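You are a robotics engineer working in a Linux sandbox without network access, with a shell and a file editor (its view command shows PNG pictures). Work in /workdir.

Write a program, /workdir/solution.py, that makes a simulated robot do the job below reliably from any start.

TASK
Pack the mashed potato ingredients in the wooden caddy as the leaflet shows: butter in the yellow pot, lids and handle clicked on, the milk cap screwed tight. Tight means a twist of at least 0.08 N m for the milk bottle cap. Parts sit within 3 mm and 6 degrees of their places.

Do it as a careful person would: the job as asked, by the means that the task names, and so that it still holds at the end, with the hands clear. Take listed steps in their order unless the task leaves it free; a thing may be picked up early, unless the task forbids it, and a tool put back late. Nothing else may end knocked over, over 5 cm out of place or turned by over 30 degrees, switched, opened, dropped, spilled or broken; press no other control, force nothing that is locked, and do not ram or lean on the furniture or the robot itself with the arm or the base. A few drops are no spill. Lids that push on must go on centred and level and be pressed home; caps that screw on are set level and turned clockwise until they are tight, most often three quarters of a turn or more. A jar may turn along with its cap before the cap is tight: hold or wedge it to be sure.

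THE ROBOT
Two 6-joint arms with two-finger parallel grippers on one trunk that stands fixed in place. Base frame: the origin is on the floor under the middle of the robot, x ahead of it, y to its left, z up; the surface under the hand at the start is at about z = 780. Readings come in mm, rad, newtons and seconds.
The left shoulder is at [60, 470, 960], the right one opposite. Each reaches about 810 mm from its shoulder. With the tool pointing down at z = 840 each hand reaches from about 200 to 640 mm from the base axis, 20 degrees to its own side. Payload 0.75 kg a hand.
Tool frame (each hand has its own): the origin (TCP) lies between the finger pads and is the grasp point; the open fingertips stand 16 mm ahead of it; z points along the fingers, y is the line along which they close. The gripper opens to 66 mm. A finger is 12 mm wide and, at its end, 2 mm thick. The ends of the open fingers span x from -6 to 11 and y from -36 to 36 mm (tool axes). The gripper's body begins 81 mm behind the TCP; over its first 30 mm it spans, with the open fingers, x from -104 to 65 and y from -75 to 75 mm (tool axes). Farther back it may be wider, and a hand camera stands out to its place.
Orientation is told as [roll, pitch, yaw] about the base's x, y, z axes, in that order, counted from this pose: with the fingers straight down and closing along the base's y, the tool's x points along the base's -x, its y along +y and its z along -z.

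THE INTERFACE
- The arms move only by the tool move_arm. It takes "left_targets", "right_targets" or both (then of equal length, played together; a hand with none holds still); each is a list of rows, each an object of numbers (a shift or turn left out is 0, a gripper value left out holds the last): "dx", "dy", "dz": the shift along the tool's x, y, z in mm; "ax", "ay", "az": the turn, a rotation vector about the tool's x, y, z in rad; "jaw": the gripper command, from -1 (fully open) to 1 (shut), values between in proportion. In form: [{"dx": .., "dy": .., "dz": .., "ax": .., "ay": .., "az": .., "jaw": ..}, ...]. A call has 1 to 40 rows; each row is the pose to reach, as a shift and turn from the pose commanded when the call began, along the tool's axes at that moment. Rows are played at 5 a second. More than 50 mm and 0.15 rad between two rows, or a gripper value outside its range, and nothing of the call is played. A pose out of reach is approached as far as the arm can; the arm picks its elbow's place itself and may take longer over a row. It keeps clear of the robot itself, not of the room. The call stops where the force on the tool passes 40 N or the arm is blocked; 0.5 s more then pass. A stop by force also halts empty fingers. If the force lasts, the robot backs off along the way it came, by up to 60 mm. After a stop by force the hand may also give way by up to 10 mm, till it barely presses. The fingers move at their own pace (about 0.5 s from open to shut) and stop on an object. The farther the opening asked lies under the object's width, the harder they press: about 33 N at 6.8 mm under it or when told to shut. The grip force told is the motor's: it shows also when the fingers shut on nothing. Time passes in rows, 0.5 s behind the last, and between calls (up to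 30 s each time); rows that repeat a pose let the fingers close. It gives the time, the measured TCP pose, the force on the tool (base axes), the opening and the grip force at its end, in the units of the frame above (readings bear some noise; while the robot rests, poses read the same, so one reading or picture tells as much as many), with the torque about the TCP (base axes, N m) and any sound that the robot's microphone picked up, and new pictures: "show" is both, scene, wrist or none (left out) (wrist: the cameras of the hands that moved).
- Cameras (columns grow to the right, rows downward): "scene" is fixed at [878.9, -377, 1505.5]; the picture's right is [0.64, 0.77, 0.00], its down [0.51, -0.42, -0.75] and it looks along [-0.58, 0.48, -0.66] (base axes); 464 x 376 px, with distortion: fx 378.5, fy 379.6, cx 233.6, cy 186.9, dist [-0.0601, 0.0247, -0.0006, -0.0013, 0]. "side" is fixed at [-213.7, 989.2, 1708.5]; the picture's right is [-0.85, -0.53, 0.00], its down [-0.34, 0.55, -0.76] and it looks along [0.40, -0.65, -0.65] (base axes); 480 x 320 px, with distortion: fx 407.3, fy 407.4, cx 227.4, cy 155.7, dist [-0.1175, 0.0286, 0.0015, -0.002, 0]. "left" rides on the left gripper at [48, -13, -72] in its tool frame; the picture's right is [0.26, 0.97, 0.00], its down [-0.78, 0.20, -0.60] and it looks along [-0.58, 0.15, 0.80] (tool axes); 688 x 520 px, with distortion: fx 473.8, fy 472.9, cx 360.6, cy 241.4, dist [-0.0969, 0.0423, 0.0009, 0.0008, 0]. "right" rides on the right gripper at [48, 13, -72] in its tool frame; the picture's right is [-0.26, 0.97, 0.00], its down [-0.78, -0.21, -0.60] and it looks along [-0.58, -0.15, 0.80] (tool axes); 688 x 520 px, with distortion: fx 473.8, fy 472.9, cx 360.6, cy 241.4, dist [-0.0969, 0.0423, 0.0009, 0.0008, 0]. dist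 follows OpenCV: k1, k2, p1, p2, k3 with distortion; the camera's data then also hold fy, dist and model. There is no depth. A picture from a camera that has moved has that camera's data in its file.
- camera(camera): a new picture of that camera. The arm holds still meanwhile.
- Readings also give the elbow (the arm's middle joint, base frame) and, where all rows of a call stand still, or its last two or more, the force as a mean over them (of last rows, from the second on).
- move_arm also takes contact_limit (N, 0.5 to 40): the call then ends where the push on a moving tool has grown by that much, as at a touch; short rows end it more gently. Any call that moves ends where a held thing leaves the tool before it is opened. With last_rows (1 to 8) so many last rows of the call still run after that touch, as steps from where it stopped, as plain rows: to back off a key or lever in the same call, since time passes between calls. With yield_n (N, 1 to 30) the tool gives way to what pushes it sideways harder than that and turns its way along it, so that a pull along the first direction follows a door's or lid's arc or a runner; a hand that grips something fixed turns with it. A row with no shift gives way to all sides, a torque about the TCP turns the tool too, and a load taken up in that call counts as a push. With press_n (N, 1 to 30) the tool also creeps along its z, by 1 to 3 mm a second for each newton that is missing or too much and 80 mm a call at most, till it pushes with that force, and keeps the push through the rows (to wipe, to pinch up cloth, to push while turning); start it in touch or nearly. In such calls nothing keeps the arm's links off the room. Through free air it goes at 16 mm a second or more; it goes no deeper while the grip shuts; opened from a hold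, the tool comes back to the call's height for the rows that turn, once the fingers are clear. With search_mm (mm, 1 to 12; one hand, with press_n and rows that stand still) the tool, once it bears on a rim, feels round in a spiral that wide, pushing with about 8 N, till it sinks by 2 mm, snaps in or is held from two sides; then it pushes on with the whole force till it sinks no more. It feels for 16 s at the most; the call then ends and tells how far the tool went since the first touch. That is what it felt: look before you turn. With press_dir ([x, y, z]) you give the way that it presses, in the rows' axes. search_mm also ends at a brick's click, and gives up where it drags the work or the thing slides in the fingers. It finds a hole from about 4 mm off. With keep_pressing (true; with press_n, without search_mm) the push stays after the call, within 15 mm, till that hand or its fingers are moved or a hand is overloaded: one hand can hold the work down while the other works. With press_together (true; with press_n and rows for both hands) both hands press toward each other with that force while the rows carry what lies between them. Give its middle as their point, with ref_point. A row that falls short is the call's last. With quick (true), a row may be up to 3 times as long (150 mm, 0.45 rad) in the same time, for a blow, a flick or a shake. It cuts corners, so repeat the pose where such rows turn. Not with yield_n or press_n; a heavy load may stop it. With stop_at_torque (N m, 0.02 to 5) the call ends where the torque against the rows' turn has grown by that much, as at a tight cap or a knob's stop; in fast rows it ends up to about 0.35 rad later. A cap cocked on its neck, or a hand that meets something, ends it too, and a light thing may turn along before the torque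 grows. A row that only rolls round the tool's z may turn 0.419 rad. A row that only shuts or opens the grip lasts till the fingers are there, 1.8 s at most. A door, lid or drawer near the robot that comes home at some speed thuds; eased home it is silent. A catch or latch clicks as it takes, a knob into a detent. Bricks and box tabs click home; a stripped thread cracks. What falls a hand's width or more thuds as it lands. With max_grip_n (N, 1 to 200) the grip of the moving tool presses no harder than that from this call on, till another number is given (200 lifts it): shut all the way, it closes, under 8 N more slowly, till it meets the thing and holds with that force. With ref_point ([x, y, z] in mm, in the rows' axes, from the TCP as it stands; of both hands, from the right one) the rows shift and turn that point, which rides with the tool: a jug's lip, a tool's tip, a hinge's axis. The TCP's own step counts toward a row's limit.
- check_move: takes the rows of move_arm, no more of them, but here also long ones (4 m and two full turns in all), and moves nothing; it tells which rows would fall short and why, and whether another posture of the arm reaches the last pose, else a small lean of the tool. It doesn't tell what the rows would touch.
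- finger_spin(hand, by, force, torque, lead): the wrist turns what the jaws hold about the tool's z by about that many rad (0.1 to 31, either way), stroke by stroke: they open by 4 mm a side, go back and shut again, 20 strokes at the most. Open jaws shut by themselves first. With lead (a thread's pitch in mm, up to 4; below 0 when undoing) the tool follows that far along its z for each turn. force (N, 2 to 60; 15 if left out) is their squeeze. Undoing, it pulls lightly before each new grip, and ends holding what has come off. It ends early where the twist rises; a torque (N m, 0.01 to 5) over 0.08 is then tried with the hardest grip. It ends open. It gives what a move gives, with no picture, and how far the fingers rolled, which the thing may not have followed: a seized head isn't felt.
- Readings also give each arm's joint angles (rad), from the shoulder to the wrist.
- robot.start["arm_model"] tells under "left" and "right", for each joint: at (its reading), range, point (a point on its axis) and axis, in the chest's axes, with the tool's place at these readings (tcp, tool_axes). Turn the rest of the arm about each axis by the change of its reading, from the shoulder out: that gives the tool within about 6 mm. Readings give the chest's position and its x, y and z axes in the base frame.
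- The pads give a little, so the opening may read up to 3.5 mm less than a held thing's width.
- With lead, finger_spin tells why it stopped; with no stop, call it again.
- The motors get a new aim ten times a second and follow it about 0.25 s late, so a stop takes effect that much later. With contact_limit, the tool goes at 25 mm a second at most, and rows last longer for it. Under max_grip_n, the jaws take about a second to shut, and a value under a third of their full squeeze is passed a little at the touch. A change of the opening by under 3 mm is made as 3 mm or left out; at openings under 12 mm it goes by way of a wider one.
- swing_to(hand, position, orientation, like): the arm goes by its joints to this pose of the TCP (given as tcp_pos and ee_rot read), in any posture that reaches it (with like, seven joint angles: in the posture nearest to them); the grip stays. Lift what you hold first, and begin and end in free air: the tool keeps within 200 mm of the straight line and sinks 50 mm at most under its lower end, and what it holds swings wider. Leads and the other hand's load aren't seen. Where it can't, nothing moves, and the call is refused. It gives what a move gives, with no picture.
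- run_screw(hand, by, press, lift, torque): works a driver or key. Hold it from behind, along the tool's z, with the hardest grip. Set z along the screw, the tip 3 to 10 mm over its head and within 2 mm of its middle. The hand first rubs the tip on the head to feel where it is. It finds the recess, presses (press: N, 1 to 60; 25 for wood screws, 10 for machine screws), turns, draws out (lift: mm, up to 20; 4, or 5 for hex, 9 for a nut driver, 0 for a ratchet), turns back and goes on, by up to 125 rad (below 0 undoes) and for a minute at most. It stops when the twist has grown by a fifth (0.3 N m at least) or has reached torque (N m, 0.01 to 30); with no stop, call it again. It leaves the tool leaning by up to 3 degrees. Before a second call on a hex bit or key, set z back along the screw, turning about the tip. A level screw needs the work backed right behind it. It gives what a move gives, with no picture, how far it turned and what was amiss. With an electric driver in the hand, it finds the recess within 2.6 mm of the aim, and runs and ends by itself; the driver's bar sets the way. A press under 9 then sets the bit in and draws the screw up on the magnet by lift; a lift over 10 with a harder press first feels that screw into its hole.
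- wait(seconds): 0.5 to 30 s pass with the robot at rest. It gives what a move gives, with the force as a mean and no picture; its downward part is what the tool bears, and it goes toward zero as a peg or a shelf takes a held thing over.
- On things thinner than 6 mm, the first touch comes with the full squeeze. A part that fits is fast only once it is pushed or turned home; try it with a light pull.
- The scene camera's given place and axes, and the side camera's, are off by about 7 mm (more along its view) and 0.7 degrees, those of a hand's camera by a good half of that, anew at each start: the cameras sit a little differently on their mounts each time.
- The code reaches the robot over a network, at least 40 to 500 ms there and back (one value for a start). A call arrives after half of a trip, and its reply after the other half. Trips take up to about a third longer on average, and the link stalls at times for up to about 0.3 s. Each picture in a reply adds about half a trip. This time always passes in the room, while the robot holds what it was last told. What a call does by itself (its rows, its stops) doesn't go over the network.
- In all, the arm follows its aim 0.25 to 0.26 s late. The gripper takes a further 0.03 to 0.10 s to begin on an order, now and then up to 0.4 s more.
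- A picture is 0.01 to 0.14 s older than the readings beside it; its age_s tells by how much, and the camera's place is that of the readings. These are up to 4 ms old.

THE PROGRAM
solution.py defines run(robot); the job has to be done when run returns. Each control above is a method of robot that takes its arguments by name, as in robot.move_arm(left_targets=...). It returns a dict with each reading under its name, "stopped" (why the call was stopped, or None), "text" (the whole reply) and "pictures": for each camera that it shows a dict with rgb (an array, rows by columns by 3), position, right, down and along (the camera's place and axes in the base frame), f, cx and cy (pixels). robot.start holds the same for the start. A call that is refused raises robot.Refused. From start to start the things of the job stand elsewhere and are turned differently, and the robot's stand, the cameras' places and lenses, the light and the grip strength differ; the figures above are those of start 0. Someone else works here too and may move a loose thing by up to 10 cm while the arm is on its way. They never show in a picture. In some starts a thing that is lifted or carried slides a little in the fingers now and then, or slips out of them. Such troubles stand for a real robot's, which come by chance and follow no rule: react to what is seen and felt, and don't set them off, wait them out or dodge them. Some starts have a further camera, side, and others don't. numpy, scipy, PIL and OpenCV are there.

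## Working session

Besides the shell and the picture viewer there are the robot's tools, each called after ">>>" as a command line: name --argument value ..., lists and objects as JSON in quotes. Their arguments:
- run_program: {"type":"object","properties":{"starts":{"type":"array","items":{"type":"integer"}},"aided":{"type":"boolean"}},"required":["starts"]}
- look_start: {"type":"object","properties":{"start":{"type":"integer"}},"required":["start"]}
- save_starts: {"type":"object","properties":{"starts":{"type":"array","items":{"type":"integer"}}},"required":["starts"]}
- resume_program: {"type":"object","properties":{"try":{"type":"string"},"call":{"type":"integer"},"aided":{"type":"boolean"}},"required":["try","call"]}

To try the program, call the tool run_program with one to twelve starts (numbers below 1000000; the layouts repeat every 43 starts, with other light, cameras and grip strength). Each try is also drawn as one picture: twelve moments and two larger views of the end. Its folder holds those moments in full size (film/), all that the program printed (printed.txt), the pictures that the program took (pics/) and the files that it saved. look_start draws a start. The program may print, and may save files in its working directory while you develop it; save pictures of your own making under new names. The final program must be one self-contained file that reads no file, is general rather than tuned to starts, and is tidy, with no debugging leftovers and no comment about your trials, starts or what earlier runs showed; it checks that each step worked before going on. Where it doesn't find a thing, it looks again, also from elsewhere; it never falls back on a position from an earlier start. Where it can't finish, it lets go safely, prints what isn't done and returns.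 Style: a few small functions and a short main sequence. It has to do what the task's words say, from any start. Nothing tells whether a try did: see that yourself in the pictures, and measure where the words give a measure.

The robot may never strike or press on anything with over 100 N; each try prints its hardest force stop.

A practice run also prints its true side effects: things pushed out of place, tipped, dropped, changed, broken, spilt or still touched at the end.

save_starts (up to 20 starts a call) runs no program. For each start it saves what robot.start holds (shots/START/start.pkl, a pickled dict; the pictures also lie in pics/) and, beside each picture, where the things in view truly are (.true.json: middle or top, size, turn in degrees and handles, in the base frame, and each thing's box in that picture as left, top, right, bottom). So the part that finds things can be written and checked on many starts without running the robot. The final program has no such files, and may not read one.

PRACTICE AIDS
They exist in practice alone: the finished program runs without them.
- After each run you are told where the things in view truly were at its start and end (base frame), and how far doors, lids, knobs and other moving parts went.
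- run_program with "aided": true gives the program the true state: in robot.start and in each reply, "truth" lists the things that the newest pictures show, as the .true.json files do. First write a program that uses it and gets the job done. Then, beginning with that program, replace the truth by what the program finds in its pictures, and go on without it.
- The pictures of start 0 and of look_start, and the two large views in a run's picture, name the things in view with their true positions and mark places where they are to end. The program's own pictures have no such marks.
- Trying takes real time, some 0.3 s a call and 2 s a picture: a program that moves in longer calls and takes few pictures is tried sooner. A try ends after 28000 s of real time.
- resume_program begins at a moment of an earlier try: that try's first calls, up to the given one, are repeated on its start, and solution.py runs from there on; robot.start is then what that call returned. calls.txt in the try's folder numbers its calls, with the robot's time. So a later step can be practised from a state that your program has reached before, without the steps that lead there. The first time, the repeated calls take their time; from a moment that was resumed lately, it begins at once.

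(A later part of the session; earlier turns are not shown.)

```bash
cd /workdir && cat src/a_geom.py src/b_model.py
```

```text
"""Packs the mash kit into its caddy, in the order of the leaflet.

All places are in the caddy's frame (mm): the origin lies under the caddy's middle on the board's top, x points away
from the robot, y to its left, z up. Each arm learns its own errors from pictures of the caddy and the board.
"""
from collections import namedtuple
from contextlib import suppress
from copy import copy
from functools import cached_property, lru_cache, partial
from itertools import chain, islice, product, takewhile
from operator import itemgetter

import cv2
import numpy as np
from scipy.spatial import ConvexHull
from scipy.spatial.transform import Rotation


# ---------------------------------------------------------------- poses

X, Y, Z = np.eye(3)
first = itemgetter(0)
DOWN = np.diag([-1.0, 1.0, -1.0])


def turn(vector):
    return cv2.Rodrigues(np.asarray(vector, float))[0]


def pose(place=(0, 0, 0), axes=np.eye(3)):
    T = np.eye(4)
    T[:3, :3], T[:3, 3] = axes, place
    return T


def inverse(T):
    return pose(-T[:3, :3].T @ T[:3, 3], T[:3, :3].T)


def apply(T, points):
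    return points @ T[:3, :3].T + T[:3, 3]


def from_twist(x):
    return pose(x[:3], turn(x[3:]))


def to_twist(T):
    return np.concatenate([T[:3, 3], Rotation.from_matrix(T[:3, :3]).as_rotvec()])


def shifted(T, by):
    return pose(T[:3, 3] + by, T[:3, :3])


def between(A, B, share):
    return A @ from_twist(to_twist(inverse(A) @ B) * share)


def strides(A, B, length, angle):
    """How many steps of at most that length and angle lie between two poses."""
    move = to_twist(inverse(A) @ B)
    return max(np.linalg.norm(move[:3]) / length, np.linalg.norm(move[3:]) / angle)


def spins(T, step):
    """The poses that T takes as it turns round its own z in such steps."""
    return T @ np.array([pose(axes=turn(spin * Z)) for spin in np.arange(0, 6.28, step)])


def levelled(T, height):
    """The upright pose nearest to T at that height."""
    return pose([*T[:2, 3], height], turn(np.arctan2(T[1, 0] - T[0, 1], T[0, 0] + T[1, 1]) * Z))


def unit(v):
    return v / (np.linalg.norm(v, axis=-1, keepdims=True) + 1e-12)


def angle_between(a, b):
    return np.arccos(np.clip(unit(a) @ unit(b), -1, 1))


def spread(*deviations):
    return np.diag(np.square(deviations))


def in_outer_frame(T, covariance):
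    """A twist's covariance in the frame T, told in the frame that T is given in."""
    R = T[:3, :3]
    A = np.block([[R, np.cross(T[:3, 3], R.T).T], [np.zeros((3, 3)), R]])
    return A @ covariance @ A.T


def slopes(function, x, steps):
    """The Jacobian of a pose-valued function, as twists in the outer frame."""
    back = inverse(function(x))
    return np.array([to_twist(function(x + d) @ back) / step for d, step in zip(np.diag(steps), steps)]).T


# ---------------------------------------------------------------- shapes

class Solid:
    """A convex body, for hiding and for collisions."""

    def __init__(self, corners):
        self.corners = np.array(corners, float)
        hull = ConvexHull(self.corners)
        self.planes = hull.equations[np.unique(hull.equations.round(4), axis=0, return_index=True)[1]]
        self.facets = self.corners[hull.simplices]

    def moved(self, T):
        solid = copy(self)
        solid.corners, solid.facets, solid.planes = apply(T, self.corners), apply(T, self.facets), self.planes @ inverse(T)
        return solid

    def dots(self, gap):
        """Points on the surface, about that far apart."""
        found = [self.corners]
        for facet in self.facets:
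            n = int(np.linalg.norm(facet - np.roll(facet, 1, axis=0), axis=1).max() / gap) + 1
            found.append(np.array([(i, j, n - i - j) for i in range(n + 1) for j in range(n + 1 - i)]) @ facet / n)
        found = np.vstack(found)
        return found[np.unique(np.round(found / gap), axis=0, return_index=True)[1]]

    def distance(self, points):
        return (points @ self.planes[:, :3].T + self.planes[:, 3]).max(-1)

    def hides(self, eye, points, grown):
        a = self.planes[:, :3] @ eye + self.planes[:, 3] - grown
        b = points @ self.planes[:, :3].T + self.planes[:, 3] - grown
        t = a / (a - b + 1e-12)
        enter = np.where((a > 0) & (b < 0), t, 0).max(1)
        leave = np.where((a < 0) & (b > 0), t, 1).min(1)
        return (enter < leave) & ~((a > 0) & (b > 0)).any(1)


class Shape:
    """Solids, edge samples (point, direction) and the cones whose outlines show as edges."""

    def __init__(self, solids=(), lines=(), cones=()):
        self.solids, self.lines, self.cones = list(solids), list(lines), list(cones)

    def __add__(self, other):
        return Shape(self.solids + other.solids, self.lines + other.lines, self.cones + other.cones)

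    def moved(self, T):
        return Shape([solid.moved(T) for solid in self.solids],
                     [np.c_[apply(T, rows[:, :3]), rows[:, 3:] @ T[:3, :3].T] for rows in self.lines],
                     [(T @ own, *sizes) for own, *sizes in self.cones])

    def edges(self, eye):
        found = list(self.lines)
        for T, r0, z0, r1, z1 in self.cones:
            x, y, z = apply(inverse(T), eye)
            cosine = (r0 + (r1 - r0) / (z1 - z0) * (z - z0)) / max(np.hypot(x, y), 1e-6)
            for side in (1, -1) if abs(cosine) < 1 else ():
                angle = np.arctan2(y, x) + side * np.arccos(cosine)
                out = np.array([np.cos(angle), np.sin(angle), 0])
                found.append(line(apply(T, r0 * out + z0 * Z), apply(T, r1 * out + z1 * Z), 3))
        return np.vstack(found)

    def hides(self, eye, points, grown=-0.4):
        hidden = np.zeros(len(points), bool)
        for solid in self.solids:
            hidden |= solid.hides(eye, points, grown)
        return hidden

    def clearance(self, points, enough):
        """The least distance to the points, or `enough` if it is more."""
        for solid in self.solids:
            near = ((points > solid.corners.min(0) - enough) & (points < solid.corners.max(0) + enough)).all(1)
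            enough = solid.distance(points[near]).min(initial=enough)
        return enough

    def dots(self, gap):
        return np.vstack([solid.dots(gap) for solid in self.solids])


def clearance(points, bodies, enough=15.0):
    """The least distance between points and (shape, pose) pairs, or `enough` if it is more."""
    for shape, T in bodies:
        own = apply(T, np.vstack([solid.corners for solid in shape.solids]))
        near = ((points > own.min(0) - enough) & (points < own.max(0) + enough)).all(1)
        if near.any():
            enough = shape.clearance(apply(inverse(T), points[near]), enough)
    return enough


def line(a, b, gap):
    a, b = np.array(a, float), np.array(b, float)
    n = max(int(np.linalg.norm(b - a) / gap), 1)
    return np.c_[a + np.outer((np.arange(n) + 0.5) / n, b - a), np.tile(unit(b - a), (n, 1))]


def circle(radius, z, n, T=np.eye(4)):
    angle = np.arange(n) * 2 * np.pi / n
    out = np.c_[np.cos(angle), np.sin(angle), np.zeros(n)]
    return np.c_[apply(T, radius * out + z * Z), np.cross(Z, out) @ T[:3, :3].T]


def corners(xs, ys, zs):
    return np.array([[x, y, z] for x in xs for y in ys for z in zs], float)


def frame(xs, ys, z, gap):
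    ring = corners(xs, ys, [z])[[0, 1, 3, 2]]
    return [line(a, b, gap) for a, b in zip(ring, np.roll(ring, 1, axis=0))]


def block(xs, ys, zs):
    return Shape([Solid(corners(xs, ys, zs))])


def box(xs, ys, zs, gap=3):
    uprights = [line(c, [c[0], c[1], zs[1]], gap) for c in corners(xs, ys, zs[:1])]
    return block(xs, ys, zs) + Shape(lines=frame(xs, ys, zs[0], gap) + frame(xs, ys, zs[1], gap) + uprights)


def prism(outline, ys):
    """A solid from an outline of (x, z) pairs."""
    return Shape([Solid([[x, y, z] for x, z in outline for y in ys])])


def turned(profile, rims, T=np.eye(4)):
    """A body of revolution from (radius, height) pairs; rims are the circles that show as edges."""
    shape = Shape(lines=[circle(r, z, int(10 + 1.4 * r), T) for r, z in rims])
    for (r0, z0), (r1, z1) in zip(profile, profile[1:]):
        if z1 > z0:
            ends = np.vstack([circle(r0, z0, 16, T), circle(r1, z1, 16, T)])[:, :3]
            shape += Shape([Solid(ends)], cones=[(T, r0, z0, r1, z1)])
    return shape


def rod(a, b, radius, rimmed):
    """A cylinder between two points of the plane y = 0."""
    x, _, z = np.subtract(b, a)
    profile = [(radius, 0), (radius, np.hypot(x, z))]
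    return turned(profile, profile * rimmed, pose(a, turn(np.arctan2(x, z) * Y)))


# ---------------------------------------------------------------- the kit and the gripper

BOARD_X, BOARD_Y, TABLE = (-115.2, 175.2), (-420, 420), -12
WALL_TOP, FLOOR, SOCKET_Y, POST_X = 32.8, 6, 125.4, 145
DIVIDER_XS, DIVIDER_Y = (142.5, 97.5, 52.5), -280
OPEN, PAD, TIP = 66.0, np.array([3.6, 0, 10]), np.array([3.6, 0, 16])


def caddy_shape():
    outer, inner = ((-79.2, 79.2), (-116.3, 116.3)), ((-71.3, 71.3), (-108.4, 108.4))
    shape = Shape(lines=frame(*outer, WALL_TOP, 5) + frame(*inner, WALL_TOP, 6) + frame(*outer, 0.4, 7))
    shape.lines += [line(c, c + WALL_TOP * Z, 5) for c in corners(*outer, [0])]
    shape.lines += [circle(15.9, 15, 20, pose([-36.5, y, 0])) for y in (-57, -91.3)]
    shape += block(*outer, (0, FLOOR))
    for side in (1, -1):
        shape += block((side * inner[0][1], side * outer[0][1]), outer[1], (0, WALL_TOP))
        shape += block(outer[0], (side * inner[1][1], side * outer[1][1]), (0, WALL_TOP))
        shape += turned([(9.6, 0), (9.6, 33.2)], [(9.6, 33.2)], pose([0, side * SOCKET_Y, 0]))
    return shape


def board_shape():
    shape = block(BOARD_X, BOARD_Y, (TABLE, -1.9)) + Shape(lines=frame(BOARD_X, BOARD_Y, -1.9, 8))
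    for side in (1, -1):
        shape += turned([(10.9, 0), (10.9, 27)], [(10.9, 27), (10.9, 0.3)], pose([POST_X, side * SOCKET_Y, 0]))
    return shape


def room_shape():
    """What else the hands must keep clear of: the tops, the dividers' holders and the things behind the board."""
    shape = block(BOARD_X, BOARD_Y, (TABLE, 0)) + block((-900, 900), (-900, 900), (-200, TABLE))
    for x, y in product(DIVIDER_XS, (-55, 55)):
        shape += block((x - 10, x + 10), (DIVIDER_Y + y - 8, DIVIDER_Y + y + 8), (0, 13))
    shape += prism([(190, TABLE), (350, 250), (500, 250), (500, TABLE)], (10, 450))
    return shape + block((235, 600), (-430, 10), (TABLE, 150)) + block((205, 600), (-750, -425), (TABLE, 120))


@lru_cache(maxsize=None)
def finger_shape(gap):
    """Both fingers in the tool's frame."""
    blade = [[8.5, 0, 15.9], [-1.2, 0, 15.9], [8.5, 2.2, 15.9], [-1.2, 2.2, 15.9], [-23.4, 6.1, -45],
             [17, 19.4, -25], [17, 4, -25], [-30, 8, -64], [21, 35, -64], [-30, 35, -64]]
    knuckle = [[x, y, z] for y in (4, 24) for x, z in ((16, -33), (22, -40), (25, -50), (24, -80), (-30, -80))]
    shape = Shape()
    for side in (1, -1):
        own = [(np.array(points) + gap / 2 * Y) * [1, side, 1] for points in (blade, knuckle)]
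        outline = [line(own[0][a], own[0][b], 2) for a, b in ((1, 4), (2, 5), (0, 1))]
        shape += Shape([Solid(points) for points in own], outline)
    return shape


@lru_cache(maxsize=None)
def finger_dots(gap):
    return finger_shape(gap).dots(6)


PALM = (block((-35, 35), (-80, 80), (-116, -77)) + block((42, 74), (-28, 28), (-96, -61))
        + prism([(-119, -116), (-106, -88), (-35, -106), (-35, -140), (-66, -148)], (-29, 29))
        + block((-40, 40), (-40, 40), (-225, -116)))
FOREARM = block((-45, 45), (-45, 45), (-330, 0))
PALM_DOTS, FOREARM_DOTS = PALM.dots(13), FOREARM.dots(30)
CADDY, BOARD, ROOM = caddy_shape(), board_shape(), room_shape()
SCENE = CADDY + BOARD
POT_WALL = sum((block((21.6, 25), (-6.7, 6.7), (0, 55.8)).moved(T) for T in spins(np.eye(4), np.pi / 6)), Shape())


class Part:
    """A loose thing. Its frame has the origin in the middle of its foot; pose is None while it is not found."""

    squeeze, seat, spin_steps, depth, opening = 200, None, (np.pi / 12, np.pi / 12), 38, 7
    leans = [(0, np.eye(4))]  # how the closing fingers may turn it, with a cost for each
    play, swings = np.zeros((6, 6)), ()  # how it may roll in the fingers, and the angles by which a knock may swing it
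    strays = [pose(by) for by in corners((-12, 0, 12), (-12, 0, 12), [0])]  # where to look if it is not quite in its place

    def __init__(self, name, kind, shape, side, place, hold):
        self.name, self.kind, self.shape, self.side, self.place = name, kind, shape, side, place
        self.hold, self.width = hold
        self.pose, self.packed, self.missed, self.failed_grips, self.dots = None, False, [], [], shape.dots(6)
        self.height, self.closes = self.dots[:, 2].max(), kind in ("lid", "cap", "top")

    @property
    def goal(self):
        return self.seat.pose @ self.place

    @property
    def home(self):
        """Where it belongs once all that is under it stands in its place."""
        return self.seat.home @ self.place if self.seat else self.pose

    @property
    def body(self):
        return self.shape, self.pose

    def rest_doubt(self, T, sideways):
        """How far the resting part's pose may lie from a guess."""
        if T[2, 2] > 0.995:
            return spread(sideways, sideways, 0.6, 0.006, 0.006, 0.3)
        return spread(sideways, sideways, sideways, 0.1, 0.1, 0.01)

    def credit(self, view, T):
        """How far, from 0 to 1, edges that put the part at T are to be believed."""
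        return 1

    def seated(self, T):
        """Whether the part at T would rest on or in its seat."""
        miss = (T - self.goal)[:3, 3]
        return np.hypot(*miss[:2]) < 20 and miss[2] < 8

    def lose(self, place):
        """Notes that the part is no longer at the place where it was last known to be."""
        self.missed.append(place[:3, 3])
        self.pose, self.packed = None, False

    def grips(self):
        """Pairs of a cost and a pose of the tool in the part's frame."""
        return [(0, grip_pose(self.hold * Z, 0, tilt)) for tilt in TILTS]


class Round(Part):
    """A turned part; paint gives colours by stretches of its profile, as (radius, height, radius, height, colour)."""

    def __init__(self, name, kind, colour, side, place, seat=None, squeeze=200):
        profile, rims, paint, hold = ROUND_KINDS[kind]
        self.depth = {"lid": 10, "cap": 12, "top": 8, "shaker": 58}.get(kind, 38)
        super().__init__(name, kind, turned(profile, rims), side, pose(place), (hold, 2 * profile[0][0]))
        self.profile, self.rims, self.colour, self.seat, self.squeeze = profile, rims, colour, seat, squeeze
        self.paint = [(*stretch[:4], stretch[4] or colour) for stretch in paint]
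        self.swings = (0.3, -0.3, 0.6, -0.6, 0.9, -0.9, 1.2, -1.2) * int(self.height > 40)


class Cube(Round):
    """The butter: sought like a round part, fitted and gripped by its faces."""

    spin_steps, opening = (np.pi / 2, np.pi / 12), 3
    leans = [(3 * abs(spin), pose(axes=turn(spin * Z))) for spin in (0, 0.2, -0.2, 0.4, -0.4)]

    def __init__(self, name, seat):
        super().__init__(name, "cube", "butter", 1, (0, 0, 16), seat, squeeze=4)
        self.shape, self.width = box((-12.2, 12.2), (-12.2, 12.2), (0.3, 24.7)), 25


class Divider(Part):
    """A slotted plate that runs along its own x; it starts in its holder."""

    spin_steps = np.pi, np.pi
    leans = [(16 * lean, pose(8 * Z, turn(-lean * X)) @ pose(-8 * Z)) for lean in (0, 0.06, 0.11, 0.15, 0.19)]
    strays = [pose([x, y, 0], turn(yaw * Z)) for x, y, yaw in corners((-7, 7), (-12, 0, 12), (-0.1, 0, 0.1))]

    def __init__(self, name, half, slots, start_x, place):
        ends = [-half] + [slot + side * 3.25 for slot in slots for side in (-1, 1)] + [half]
        bridge, shape = (0.2, 19) if slots[0] else (19, 37.8), Shape()
        for k, xs in enumerate(zip(ends, ends[1:])):
            shape += box(xs, (-2.5, 2.5), bridge if k % 2 else (0.2, 37.8), 4)
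        super().__init__(name, "divider", shape, -1, place, (29, 5))
        self.half, self.slots, self.depth = half, slots, 26 if slots[0] else 38
        self.pose = pose([start_x, DIVIDER_Y, 0], turn(np.pi / 2 * Z))

    def rest_doubt(self, T, sideways):
        return spread(sideways, sideways, 1, 0.01, 0.005, 0.02)

    def credit(self, view, T):
        points = apply(T, corners(np.linspace(8 - self.half, self.half - 8, 14), [0], (22, 32)))
        wood = view.sample(view.likeness("wood"), apply(inverse(view.pose), points[view.sees(points, [])]))
        return (wood.sum() > 0.3 * len(wood)) * 0.85 ** sum(abs(apply(inverse(T), place)[1]) < 4 for place in self.missed)

    def grips(self):
        spots = [x for x in range(-80, 81, 10) if abs(x) < self.half - 15 and min(abs(x - np.array(self.slots))) > 12]
        return [((x / 60) ** 2, grip_pose([x, 0, self.hold], 0, tilt)) for x in spots for tilt in TILTS]


class Handle(Part):
    """The bow of steel tube; it runs along its own x and starts in its posts."""

    spin_steps, play = (np.pi, np.pi), in_outer_frame(pose(140 * Z), spread(0, 0, 0, 0.03, 0, 0))
    strays = [pose(axes=turn(lean * X)) for lean in (-0.06, 0.06)]

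    def __init__(self):
        bend = [(SOCKET_Y - 22 + 22 * np.cos(angle), 0, 118 + 22 * np.sin(angle)) for angle in np.linspace(0, np.pi / 2, 4)]
        bow = np.array([(SOCKET_Y, 0, 2), *bend, (50, 0, 140)])
        shape = rod((-47, 0, 140), (47, 0, 140), 9.4, True)
        for side, (a, b) in product((1, -1), zip(bow, bow[1:])):
            shape += rod(a * [side, 1, 1], b * [side, 1, 1], 3.8, False)
        across = turn(np.pi / 2 * Z)
        super().__init__("handle", "handle", shape, -1, pose([0, 0, 8], across), (140, 19.4))
        self.pose, self.depth, self.half = pose([POST_X, 0, 0], across), 23, SOCKET_Y

    def rest_doubt(self, T, sideways):
        return spread(sideways, sideways / 2, 1, 0.03, 0.01, 0.01)

    def grips(self):
        return [(0, grip_pose(self.hold * Z, roll, tilt) @ pose(5 * Z)) for tilt in TILTS[::2] for roll in TILTS[::2]]


TILTS = np.radians(np.arange(-70, 71, 5))
ROUND_KINDS = {
    "pot": ([(25, 0), (25, 54), (23.5, 55.8)], [(24.8, 0.5), (25, 28.1), (25, 44.6), (25.1, 54.1), (21.6, 55.8)],
            [(25, 3, 25, 25, "white"), (25, 31, 25, 42, None), (25, 33, 25, 40, None), (25, 47, 25, 53, "white")], 44),
    "lid": ([(28.2, 0), (28.2, 11.9)], [(28.2, 0.6), (28.15, 11.9)], [(28, 3, 28, 9, None), (24, 12, 8, 12, None)], 8),
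    "cube": ([(14, 0), (14, 25)], [(14, 0), (14, 25)], [(13, 5, 13, 20, None), (9, 25, 3, 25, None)], 25),
    "bottle": ([(24.2, 0), (24.2, 60), (21.6, 67.5), (19, 72), (12.8, 76), (12.8, 91)],
               [(24.2, 2.1), (24.2, 32.7), (24.2, 55.4), (12.7, 91)],
               [(24, 6, 24, 28, "white"), (24, 36, 24, 52, None), (23, 62, 16, 74, "white"), (9, 91, 3, 91, "white")], 50),
    "cap": ([(17.4, 0), (17.4, 13.7)], [(17, 0), (17.4, 13.7)], [(17, 3, 17, 11, None), (14, 14, 4, 14, None)], 9),
    "shaker": ([(14, 0), (14, 56.3), (11.6, 56.3), (11.6, 61), (9.8, 63.2)], [(14, 1.1), (14, 56.3), (9.7, 63.2)],
               [(14, 5, 14, 25, None), (14, 30, 14, 52, None), (8, 63, 3, 63, None)], 45),
    "top": ([(14.3, 0), (14.3, 11), (12.2, 13.2)], [(14.3, 0.5), (14.3, 11), (11.8, 13.2)], [(11, 13, 4, 13, None)], 8),
}


def grip_pose(point, roll, tilt):
    """The tool's pose with its pads on a point, closing along y; a tilt above zero lowers the camera's side."""
    return pose(point, turn(roll * X) @ turn(-tilt * Y) @ DOWN) @ pose(-PAD)


def kit():
    """The caddy, then the parts in the order of the leaflet."""
    caddy = Part("caddy", "caddy", CADDY, 0, None, (0, 0))
    caddy.pose, caddy.packed = np.eye(4), True
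    dividers = [Divider("long divider", 108, [-37, 37], DIVIDER_XS[0], pose([0, 0, FLOOR], turn(np.pi / 2 * Z))),
                Divider("left short divider", 71, [0], DIVIDER_XS[2], pose([0, 37, FLOOR])),
                Divider("right short divider", 71, [0], DIVIDER_XS[1], pose([0, -37, FLOOR]))]
    cells = {"yellow": (37, 0), "green": (-37, 0), "blue": (37, 74), "purple": (-37, 74)}
    pots = {colour: Round(colour + " pot", "pot", colour, 1, (*cell, FLOOR), squeeze=13) for colour, cell in cells.items()}
    lids = [Round(colour + " lid", "lid", colour, 1, (0, 0, 48), pot) for colour, pot in pots.items()]
    bottle = Round("milk bottle", "bottle", "red", -1, (37, -74, FLOOR), squeeze=13)
    shakers = [Round("salt", "shaker", "white", -1, (-36.7, -57, FLOOR)),
               Round("pepper", "shaker", "dark", -1, (-36.7, -91.2, FLOOR))]
    tops = [Round(shaker.name + " top", "top", "steel", -1, (0, 0, 56.3), shaker) for shaker in shakers]
    parts = [*dividers, *pots.values(), Cube("butter", pots["yellow"]), *lids, bottle,
             Round("milk cap", "cap", "red", -1, (0, 0, 80), bottle), *shakers, *tops, Handle()]
    for part in parts:
        part.seat = part.seat or caddy
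    return [caddy, *parts]
```

```bash
cd /workdir && cat src/c_view.py src/d_arm.py
```

```text
# ---------------------------------------------------------------- pictures

WOOD = np.array([0.16, -0.33, 5.1])
COLOURS = {  # log(red / green), log(blue / green) and log(green), less those of the board: middle and spread
    "green": ((-0.72, -0.36, -0.3), (0.22, 0.16, 0.8)), "blue": ((-0.66, 0.74, -0.5), (0.2, 0.2, 0.8)),
    "purple": ((0.2, 0.86, -0.8), (0.13, 0.2, 0.8)), "yellow": ((0.05, -1.15, 0), (0.12, 0.42, 0.8)),
    "red": ((0.88, 0.02, -1), (0.22, 0.16, 0.8)), "white": ((-0.12, 0.25, 0.15), (0.08, 0.14, 0.5)),
    "dark": ((-0.1, 0.25, -1.1), (0.1, 0.14, 0.4)), "butter": ((-0.1, -0.13, 0.3), (0.055, 0.13, 0.3)),
    "steel": ((-0.14, 0.3, -0.4), (0.09, 0.14, 0.8)), "wood": ((0, -0.04, -0.1), (0.12, 0.17, 0.8)),
    "shaded butter": ((-0.05, -0.18, -0.5), (0.1, 0.14, 1)),
}


class View:
    """One picture of a hand's camera, with the camera's pose and the fingers that stand in front of it."""

    def __init__(self, picture, mount, gap):
        self.rgb = picture["rgb"]
        self.size = np.array(self.rgb.shape[1::-1])
        self.focal = np.array([picture["f"], picture.get("fy", picture["f"])])
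        self.centre = np.array([picture["cx"], picture["cy"]])
        self.lens = np.array(picture.get("dist", np.zeros(5)))
        self.pose, self.mount, self.gap = np.eye(4), mount, gap
        self.fingers = finger_shape(gap)
        self.covers, self.wood, self.mask, self.maps = [], WOOD, 1, {}
        logs = np.log(cv2.GaussianBlur(self.rgb.astype(np.float32), (0, 0), 0.7) + 30)
        grey = logs.mean(2, keepdims=True)
        self.layers = np.dstack([0.6 * grey, 2 * (logs - grey)])
        logs = np.log(cv2.pyrDown(self.rgb.astype(np.float32)) + 8)
        self.tints = np.dstack([logs[..., ::2] - logs[..., 1:2], logs[..., 1]])

    def pixels(self, points):
        """Where points in the camera's frame fall in the picture."""
        x = points[..., :2] / np.maximum(points[..., 2:], 1e-3)
        r2 = np.minimum((x * x).sum(-1, keepdims=True), 4)
        k1, k2, p1, p2 = self.lens[:4]
        skew = 2 * (x[..., :1] * p2 + x[..., 1:] * p1)
        return (x * (1 + k1 * r2 + k2 * r2 * r2 + skew) + r2 * [p2, p1]) * self.focal + self.centre

    def frames(self, points):
        uv = self.pixels(points)
        return (points[..., 2] > 15) & ((uv > 4) & (uv < self.size - 5)).all(-1)

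    def sees(self, points, bodies):
        """Which points lie in the picture, hidden neither by the fingers nor by the (shape, pose) pairs."""
        seen = self.frames(apply(inverse(self.pose), points))
        for shape, T, grown in [(self.fingers, self.pose @ inverse(self.mount), 0.7)] + [(*b, -0.4) for b in bodies]:
            back = inverse(T)
            seen[seen] = ~shape.hides(apply(back, self.pose[:3, 3]), apply(back, points[seen]), grown)
        return seen

    def shown(self, shape, T, bodies):
        """The edge samples of a shape that are to be seen."""
        edges = shape.edges(apply(inverse(T), self.pose[:3, 3]))
        return edges[self.sees(apply(T, edges[:, :3]), [(shape, T), *bodies])]

    def cells(self, points):
        """Rows and columns, in the maps of half size, of points in the camera's frame."""
        uv = np.clip(self.pixels(points) / 2 + 0.5, 0, self.size / 2 - 1).astype(int)
        return uv[..., 1], uv[..., 0]

    def sample(self, layer, points):
        return layer[self.cells(points)] * self.frames(points)

    def clear(self, bodies=()):
        """A map of half size: 0 where the fingers or the (shape, pose) pairs are, else 1."""
        mask = np.ones(self.tints.shape[:2], np.uint8)
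        for shape, T in [(self.fingers, self.pose @ inverse(self.mount)), *bodies]:
            for solid in shape.solids:
                points = apply(inverse(self.pose) @ T, solid.dots(15) if shape is self.fingers else solid.corners)
                points = points[points[:, 2] > np.maximum(np.hypot(*points[:, :2].T) / 2, 5)]
                if len(points) > 2:
                    cv2.fillConvexPoly(mask, cv2.convexHull((self.pixels(points) / 2).astype(np.int32)), 0)
        return cv2.erode(mask, np.ones((3, 3), np.uint8))

    @cached_property
    def edge_maps(self):
        """Maps of half size that tell, for eight directions, whether an edge that runs that way is near."""
        dx, dy = (cv2.Sobel(self.layers, -1, k, 1 - k, scale=0.25) for k in (1, 0))
        whole, maps = np.linalg.norm(np.dstack([dx, dy]), axis=2), []
        for angle in np.arange(8) * np.pi / 8:
            slope = np.linalg.norm(dy * np.float32(np.cos(angle)) - dx * np.float32(np.sin(angle)), axis=2)
            strong = np.clip(slope / 0.06 - 0.25, 0, 1) * (slope > 0.9 * whole)
            maps.append(cv2.pyrDown(cv2.dilate(cv2.blur(strong, (2, 2)), np.ones((5, 5), np.uint8))))
        return np.array(maps)

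    def evidence(self, colour, points, tangents):
        """How much the picture has of a colour, or of an "edge" along the tangents, at points; and which it shows."""
        cells = self.cells(points)
        seen = self.frames(points) * self.mask[cells]
        if colour == "edge":
            along = tangents[..., :2] * points[..., 2:] - points[..., :2] * tangents[..., 2:]
            ways = np.round(np.arctan2(along[..., 1], along[..., 0]) * 8 / np.pi).astype(int) % 8
            return self.edge_maps[(ways, *cells)], seen
        return self.likeness(colour)[cells], seen

    def likeness(self, colour):
        """A map of half size that tells, from 0 to 1, where the picture has that colour."""
        if colour not in self.maps:
            middle, width = COLOURS[colour]
            self.maps[colour] = np.exp(-0.5 * (((self.tints - self.wood - middle) / width) ** 2).sum(2))
        return self.maps[colour]

    def balance(self, bodies):
        """Takes the board's colour as the measure for all others, if enough of it shows."""
        spots = corners(range(-105, 170, 15), [y for y in range(-410, 411, 15) if abs(y) > 140], [0])
        spots = spots[self.sees(spots, bodies)]
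        tints = self.tints[self.cells(apply(inverse(self.pose), spots))]
        tints = tints[(np.abs(tints - WOOD) < (0.2, 0.22, 0.7)).all(1)]
        if len(tints) > 40:
            self.wood = np.median(tints, axis=0)

    def outline(self, T, edges):
        """Pixels and normals of edge samples whose frame is T, seen from the camera."""
        points = apply(T, edges[:, :3])
        uv = self.pixels(points)
        along = unit(self.pixels(points + 0.1 * edges[:, 3:] @ T[:3, :3].T) - uv)
        return uv, along[:, ::-1] * [1, -1]

    def steps(self, uv, normals, reach):
        """The five strongest steps of colour along each normal: their offsets and strengths."""
        offsets = np.arange(-reach - 2, reach + 3)
        profile = 0
        for aside in range(-2, 3):
            at = (uv[:, None] + offsets[:, None] * normals[:, None] + aside * normals[:, None, ::-1] * [1, -1])
            profile += cv2.remap(self.layers, at.astype(np.float32), None, cv2.INTER_LINEAR,
                                 borderMode=cv2.BORDER_REPLICATE) / 5
        slope = np.linalg.norm(profile[:, 2:] - profile[:, :-2], axis=2)
        a, b, c = slope[:, :-2], slope[:, 1:-1], slope[:, 2:]
        peaks = np.where((b >= a) & (b > c), b, 0)
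        exact = offsets[2:-2] + np.clip(0.5 * (a - c) / np.minimum(a - 2 * b + c, -1e-6), -0.5, 0.5)
        best = np.argsort(-peaks, axis=1)[:, :5]
        return np.take_along_axis(exact, best, 1), np.take_along_axis(peaks, best, 1)


class Match:
    """The edges of a shape that one view shows, with the steps of colour near them."""

    def __init__(self, view, shape, T, bodies, width, hidden=True):
        edges = view.shown(shape, T, bodies) if hidden else np.vstack(shape.lines)
        edges = edges[view.frames(apply(inverse(view.pose) @ T, edges[:, :3]))]
        self.view, self.points = view, edges[:, :3]
        if len(edges):
            self.uv, self.normals = view.outline(inverse(view.pose) @ T, edges)
            self.offsets, self.strengths = view.steps(self.uv, self.normals, int(2 + 1.8 * width))

    def misses(self, T):
        """The Jacobian for a twist in the shape's frame, and the ways (pixels) to the steps with their weights."""
        own = inverse(self.view.pose) @ T
        points = apply(own, self.points)
        uv = self.view.pixels(points)
        gradient = np.stack([((self.view.pixels(points + 0.01 * axis) - uv) * self.normals).sum(1) * 100
                             for axis in own[:3, :3].T], axis=1)
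        misses = self.offsets - ((uv - self.uv) * self.normals).sum(1, keepdims=True)
        return np.c_[gradient, np.cross(self.points, gradient)], misses, np.minimum(self.strengths / 0.1, 1) ** 2


def descend(J, misses, weights, twists, middle, prior, width):
    """One step of a robust fit from each twist: the new twists, the old ones' merits and what the edges tell."""
    misses = misses - (twists @ J.T)[..., None]
    merits = weights * np.exp(-0.5 * (misses / width) ** 2)
    misses, merits = np.take_along_axis(misses, merits.argmax(2)[..., None], 2)[..., 0], merits.max(2)
    weighted = J.T * (merits / (width ** 2 + 2 * misses ** 2))[:, None]
    pull = weighted @ misses[..., None] + prior @ (middle - twists)[..., None]
    return twists + np.linalg.solve(weighted @ J + prior, pull)[..., 0], merits.mean(1), weighted @ J


class Fit:
    """The pose near a guess at which a shape's edges best lie on those of the views; widths are in pixels."""

    def __init__(self, shape, guess, doubt, views, bodies=(), widths=(4, 2, 1), start=None, hidden=True, tries=0):
        self.pose, prior = guess if start is None else start, np.linalg.inv(doubt)
        self.count, self.quality, self.knowledge = 0, 0.0, np.zeros((6, 6))
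        for k, width in enumerate(widths):
            matches = [Match(view, shape, self.pose, list(bodies) + view.covers, width, hidden) for view in views]
            matches = [match for match in matches if len(match.points)]
            if not matches:
                break
            rows = list(map(np.concatenate, zip(*(match.misses(self.pose) for match in matches))))
            twists, narrowing = np.zeros((1, 6)), [width] * 4
            if tries and k == 0:
                twists = np.random.default_rng(0).multivariate_normal(twists[0], doubt, tries)
                narrowing = np.geomspace(max(width / 3, 2), widths[-1], 8)
            for near in narrowing:
                twists, merits, told = descend(*rows, twists, to_twist(inverse(self.pose) @ guess), prior, near)
            best = np.argmax(merits - 0.003 * ((twists @ prior) * twists).sum(1))
            self.pose = self.pose @ from_twist(twists[best])
            self.count, self.quality, self.knowledge = len(rows[0]), merits[best], told[best]


class Search(Fit):
    """A fit from many starts, up to nearly twice that many mm off the guess."""

    def __init__(self, shape, guess, doubt, views, bodies, reach=6):
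        scale = views[0].focal[0] / np.linalg.norm((guess - views[0].pose)[:3, 3])
        widths = np.maximum(scale * np.array([reach, 1.5, 0.9, 0.55]), 1)
        super().__init__(shape, guess, doubt, views, bodies, widths, tries=3 * reach ** 2)
        self.found = self.quality > 0.5 and self.count > 15


# ---------------------------------------------------------------- the arms

CADDY_GUESS = np.array([420.0, 0, 792])
STIFFNESS, SAG = np.array([350, 190, 450, 50, 120, 20]), 5.5e-5
ERROR_SIZES = np.array([40, 40, 8, 0.012, 0.012, 0.08, 0.04, 0.04, 0.06, 0.06, 0.07, 1, 1, 1.5, 0.004, 0.004])
VIEW_NOISE = spread(0.4, 0.4, 0.5, 0.0015, 0.0015, 0.001)


class Trouble(Exception):
    """A step did not work out."""


def jaw(gap):
    return {} if gap is None else {"jaw": float(np.clip(1 - 2 * gap / OPEN, -1, 1))}


def slack(q):
    """How far (rad) each motor's aim has to lead before friction lets its joint follow."""
    return np.array([2, 14 + 9 * np.sin(q[1]), 6, 2.5, 3, 4]) / 1000


class Arm:
    """An arm in terms of its read joint angles, and the errors that lead from these to its true pose."""

    def __init__(self, robot, hand):
        self.robot, self.hand, self.side = robot, hand, 1 if hand == "left" else -1
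        model = robot.start["arm_model"][hand]
        points = np.array(model["point"] + [model["tcp"]])[[1, 3, 5, 7]]
        self.shoulder = points[0] + robot.start["chest position"]
        self.lengths = np.linalg.norm(np.diff(points, axis=0), axis=1)
        self.base, self.errors, self.error_doubt = pose(self.shoulder - CADDY_GUESS), np.zeros(16), spread(*ERROR_SIZES)
        self.sightings, self.lag, self.held, self.grasp = [], np.zeros(6), None, np.eye(4)
        self.joints, self.other, self.heard = None, None, ""
        self.home = self.solve(pose([200, 0, 150], DOWN))
        self.read(robot.start)
        picture = robot.start["pictures"][hand]
        axes = Rotation.from_matrix(np.array([picture[key] for key in ("right", "down", "along")]).T).as_matrix()
        self.mount = inverse(self.tool) @ pose(picture["position"] - CADDY_GUESS, axes)
        self.view = View(picture, self.mount, self.gap)

    def read(self, reply):
        axes = Rotation.from_euler("xyz", reply[self.hand + "_ee_rot"]).as_matrix() @ DOWN
        joints = self.solve(pose(reply[self.hand + "_tcp_pos"] - self.shoulder, axes))
        if self.joints is not None:
            self.lag = self.lag - (joints - self.joints)
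        self.joints, self.gap = joints, reply[self.hand + "_finger_gap"]
        self.reply = reply  # dev
        self.heard += reply.get("heard") or ""

    def call(self, rows, **options):
        try:
            reply = self.robot.move_arm(**{self.hand + "_targets": rows}, **options)
        except self.robot.Refused as refusal:
            raise Trouble(refusal) from None
        self.read(reply)
        self.other.read(reply)
        return reply

    # kinematics

    def chain(self, q):
        """The tool's pose from the shoulder, for joint angles counted from the arm standing straight up."""
        swivel = turn(q[0] * Z)
        upper, fore = swivel @ turn(q[1] * Y), swivel @ turn((q[1] + q[2]) * Y)
        tool = fore @ turn(q[3] * Z) @ turn(q[4] * Y) @ turn(q[5] * Z)
        return pose(self.lengths @ [upper[:, 2], fore[:, 2], tool[:, 2]], tool)

    def solve(self, T):
        a, b, c = self.lengths
        wrist = T[:3, 3] - c * T[:3, 2]
        elbow = np.arccos(np.clip((wrist @ wrist - a * a - b * b) / (2 * a * b), -1, 1))
        swivel = np.arctan2(wrist[1], wrist[0])
        lean = np.arctan2(np.hypot(*wrist[:2]), wrist[2]) - np.arctan2(b * np.sin(elbow), a + b * np.cos(elbow))
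        R = (turn(swivel * Z) @ turn((lean + elbow) * Y)).T @ T[:3, :3]
        return np.array([swivel, lean, elbow, np.arctan2(R[1, 2], R[0, 2]), np.arccos(np.clip(R[2, 2], -1, 1)),
                         np.arctan2(R[2, 1], -R[2, 0])])

    def true(self, q, errors=None):
        e = self.errors if errors is None else errors
        return self.base @ pose(e[:3], turn([e[3], e[4], 0])) @ self.chain(q + e[5:11]) @ from_twist([*e[11:], 0])

    def angles(self, T):
        """The readings at which the tool truly is at T."""
        e = self.errors
        root = self.base @ pose(e[:3], turn([e[3], e[4], 0]))
        return self.solve(inverse(root) @ T @ inverse(from_twist([*e[11:], 0]))) - e[5:11]

    @property
    def tool(self):
        return self.true(self.joints)

    def forearm(self, q):
        wrist = self.true(q) @ pose(-self.lengths[2] * Z)
        return wrist @ pose(axes=(turn(q[3] * Z) @ turn(q[4] * Y) @ turn(q[5] * Z)).T)

    @property
    def bodies(self):
        return [(PALM + finger_shape(round(self.gap)), self.tool), (FOREARM, self.forearm(self.joints))]

    def dots(self, q):
        """Points on the forearm, the hand and what it holds."""
        own = [PALM_DOTS, finger_dots(round(self.gap))] + ([apply(self.grasp, self.held.dots)] if self.held else [])
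        return np.vstack([apply(self.true(q), np.vstack(own)), apply(self.forearm(q), FOREARM_DOTS)])

    def room(self, q):
        """How far (rad) a posture lies inside the joints' ranges and away from the stretched arm and wrist."""
        elbow = min(q[2], q[2] + self.errors[7])
        return min(elbow - 0.3, 2.8 - q[2], 1.38 - q[1], 2.2 - abs(q[0]), 1.5 - abs(q[3]), q[4] - 0.3,
                   2.15 - q[4], 2.95 - abs(q[5]))

    def leeway(self, q, gap):
        """How far (mm) the hand is from the robot's stand and the arm's column, which the robot keeps it away from."""
        x, y, z = apply(self.chain(q), np.vstack([PALM_DOTS, finger_dots(gap)])).T
        return min(np.maximum(x - 121, z + 133).min(), np.maximum(np.hypot(x, y) - 96, z + 55).min())

    # calibration

    def learn(self, camera, knowledge):
        """Takes in where the camera truly is and fits the arm's errors to all such sightings."""
        weight = knowledge @ np.linalg.inv(np.eye(6) + in_outer_frame(camera, VIEW_NOISE) @ knowledge)
        self.sightings.append((self.joints, inverse(camera @ inverse(self.mount)), weight))
        for _ in range(3 if len(self.sightings) < 5 else 1):
            normal = np.diag(ERROR_SIZES ** -2.0)
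            pull = -normal @ self.errors
            for q, back, weight in self.sightings:
                J = slopes(lambda e: self.true(q, e), self.errors, ERROR_SIZES / 1000)
                miss = to_twist(self.true(q) @ back)
                weighted = J.T @ weight / (1 + (len(self.sightings) > 4) * (miss @ weight @ miss) / 30)
                normal, pull = normal + weighted @ J, pull - weighted @ miss
            self.errors, self.error_doubt = self.errors + np.linalg.solve(normal, pull), np.linalg.inv(normal)

    def camera_doubt(self):
        J = slopes(lambda e: self.true(self.joints, e), self.errors, ERROR_SIZES / 1000)
        return J @ self.error_doubt @ J.T + in_outer_frame(self.tool @ self.mount, VIEW_NOISE)

    def snap(self):
        view = View(self.call([{}], show="wrist")["pictures"][self.hand], self.mount, self.gap)
        view.pose, view.wood, self.view = self.tool @ self.mount, self.view.wood, view
        return view

    # motion

    def aims(self, path, force=np.zeros(3)):
        """The motors' aims for a path: each joint leads by its friction's slack and by its give under a rising force."""
        last, way, aims = self.joints, np.zeros(6), []
        for k, q in enumerate(path):
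            pads = np.array([apply(self.true(q + change), PAD) for change in np.eye(7, 6) / 1000])
            q = q + (pads[:6] - pads[6]) @ force * min(k / 4, 1) / STIFFNESS
            way, last = np.clip(way + (q - last) / (slack(q) if force.any() else 0.001), -1, 1), q
            aims.append(q + way * slack(q))
        return aims

    def command(self, q):
        """The pose to ask for, given that the shoulder sags the more the farther the arm reaches."""
        return self.chain(q - np.eye(6)[1] * SAG * np.hypot(*self.chain(q)[:2, 3]))

    def drive(self, aims, gap=None):
        """Leads the motors' aim through these postures, in steps that the robot accepts."""
        last, twists = self.command(self.joints + self.lag), []
        back = inverse(last)
        for T in map(self.command, aims):
            n = int(strides(last, T, 48, 0.14)) + 1
            twists += [to_twist(back @ between(last, T, (k + 1) / n)).tolist() for k in range(n)]
            last = T
        reply = self.call([dict(zip(("dx", "dy", "dz", "ax", "ay", "az"), twist), **jaw(gap)) for twist in twists])
        self.lag = aims[-1] - self.joints
        if reply["stopped"]:
            self.lag = np.zeros(6)
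            raise Trouble(f"the {self.hand} hand was stopped: {reply['stopped']}")
        return reply

    def play(self, path, gap=None):
        """Plays postures as rows; the joints end in the middle of their slack, and a small miss is learnt as an offset."""
        aims, play, small = self.aims(path), slack(path[-1]), 0.002 + 0.04 * np.abs(path[-1] - self.joints).max()
        self.drive(aims + [aims[-1], aims[-1], path[-1]], gap)
        led = np.abs(aims[-1] - path[-1]) > 0.9 * play
        self.lag = np.clip(self.lag - led * np.clip(self.lag, -small, small), -play, play)

    def follow(self, path, gap=None):
        for k in range(0, len(path), 24):
            self.play(path[k:k + 24], gap)

    def bear(self, path, force):
        """Follows a path while pushing with a force, and lets up; gives the twist about the tool's z at the path's end."""
        reply = self.drive(self.aims([path[0]] * 4 + path, np.array(force)))
        self.drive([path[-1]] * 2)
        return -self.chain(self.joints)[:3, 2] @ reply[self.hand + "_torque"]

    def press(self, forces):
        """Presses straight down with one force after another, till the last part gripped is heard to snap home."""
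        for force in takewhile(lambda force: "snap" not in self.heard, forces):
            self.bear([self.joints] * 3, -force * Z)
            print('    press', force, self.heard)  # dev

    def arc(self, start, goal):
        """A smooth way through joint space."""
        poses = [self.chain(start + share * (goal - start)) for share in np.linspace(0, 1, 9)]
        worst = max(strides(A, B, 36, 0.11) for A, B in zip(poses, poses[1:]))
        t = np.linspace(0, 1, int(8 * 1.3 * worst) + 3)[1:]
        eased = t - 0.3 * np.sin(2 * np.pi * t) / (2 * np.pi)
        return [start + share * (goal - start) for share in eased]

    def straight(self, T, step):
        """A straight way for the tool, in rows of so many mm."""
        n = int(strides(self.tool, T, step, step / 300)) + 1
        return [self.angles(between(self.tool, T, (k + 1) / n)) for k in range(n)]

    def reach(self, T, step=6, gap=None):
        self.follow(self.straight(T, step), gap)

    def trim(self, T, tolerance, lever=30, tries=5):
        """Corrects the tool's pose till it is that near to T sideways, a lever's length from the tool too."""
        for _ in range(tries):
            miss = to_twist(inverse(pose(T[:3, 3])) @ self.tool @ inverse(pose(axes=T[:3, :3])))
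            if np.hypot(*miss[:2]) + lever * abs(miss[5]) < tolerance and abs(miss[2]) < 2:
                return
            self.play([self.angles(shifted(T, np.clip(miss[2], -1.5, 1.5) * Z))])

    def set_jaws(self, gap, **options):
        self.call([jaw(gap)] * 3, **options)
```

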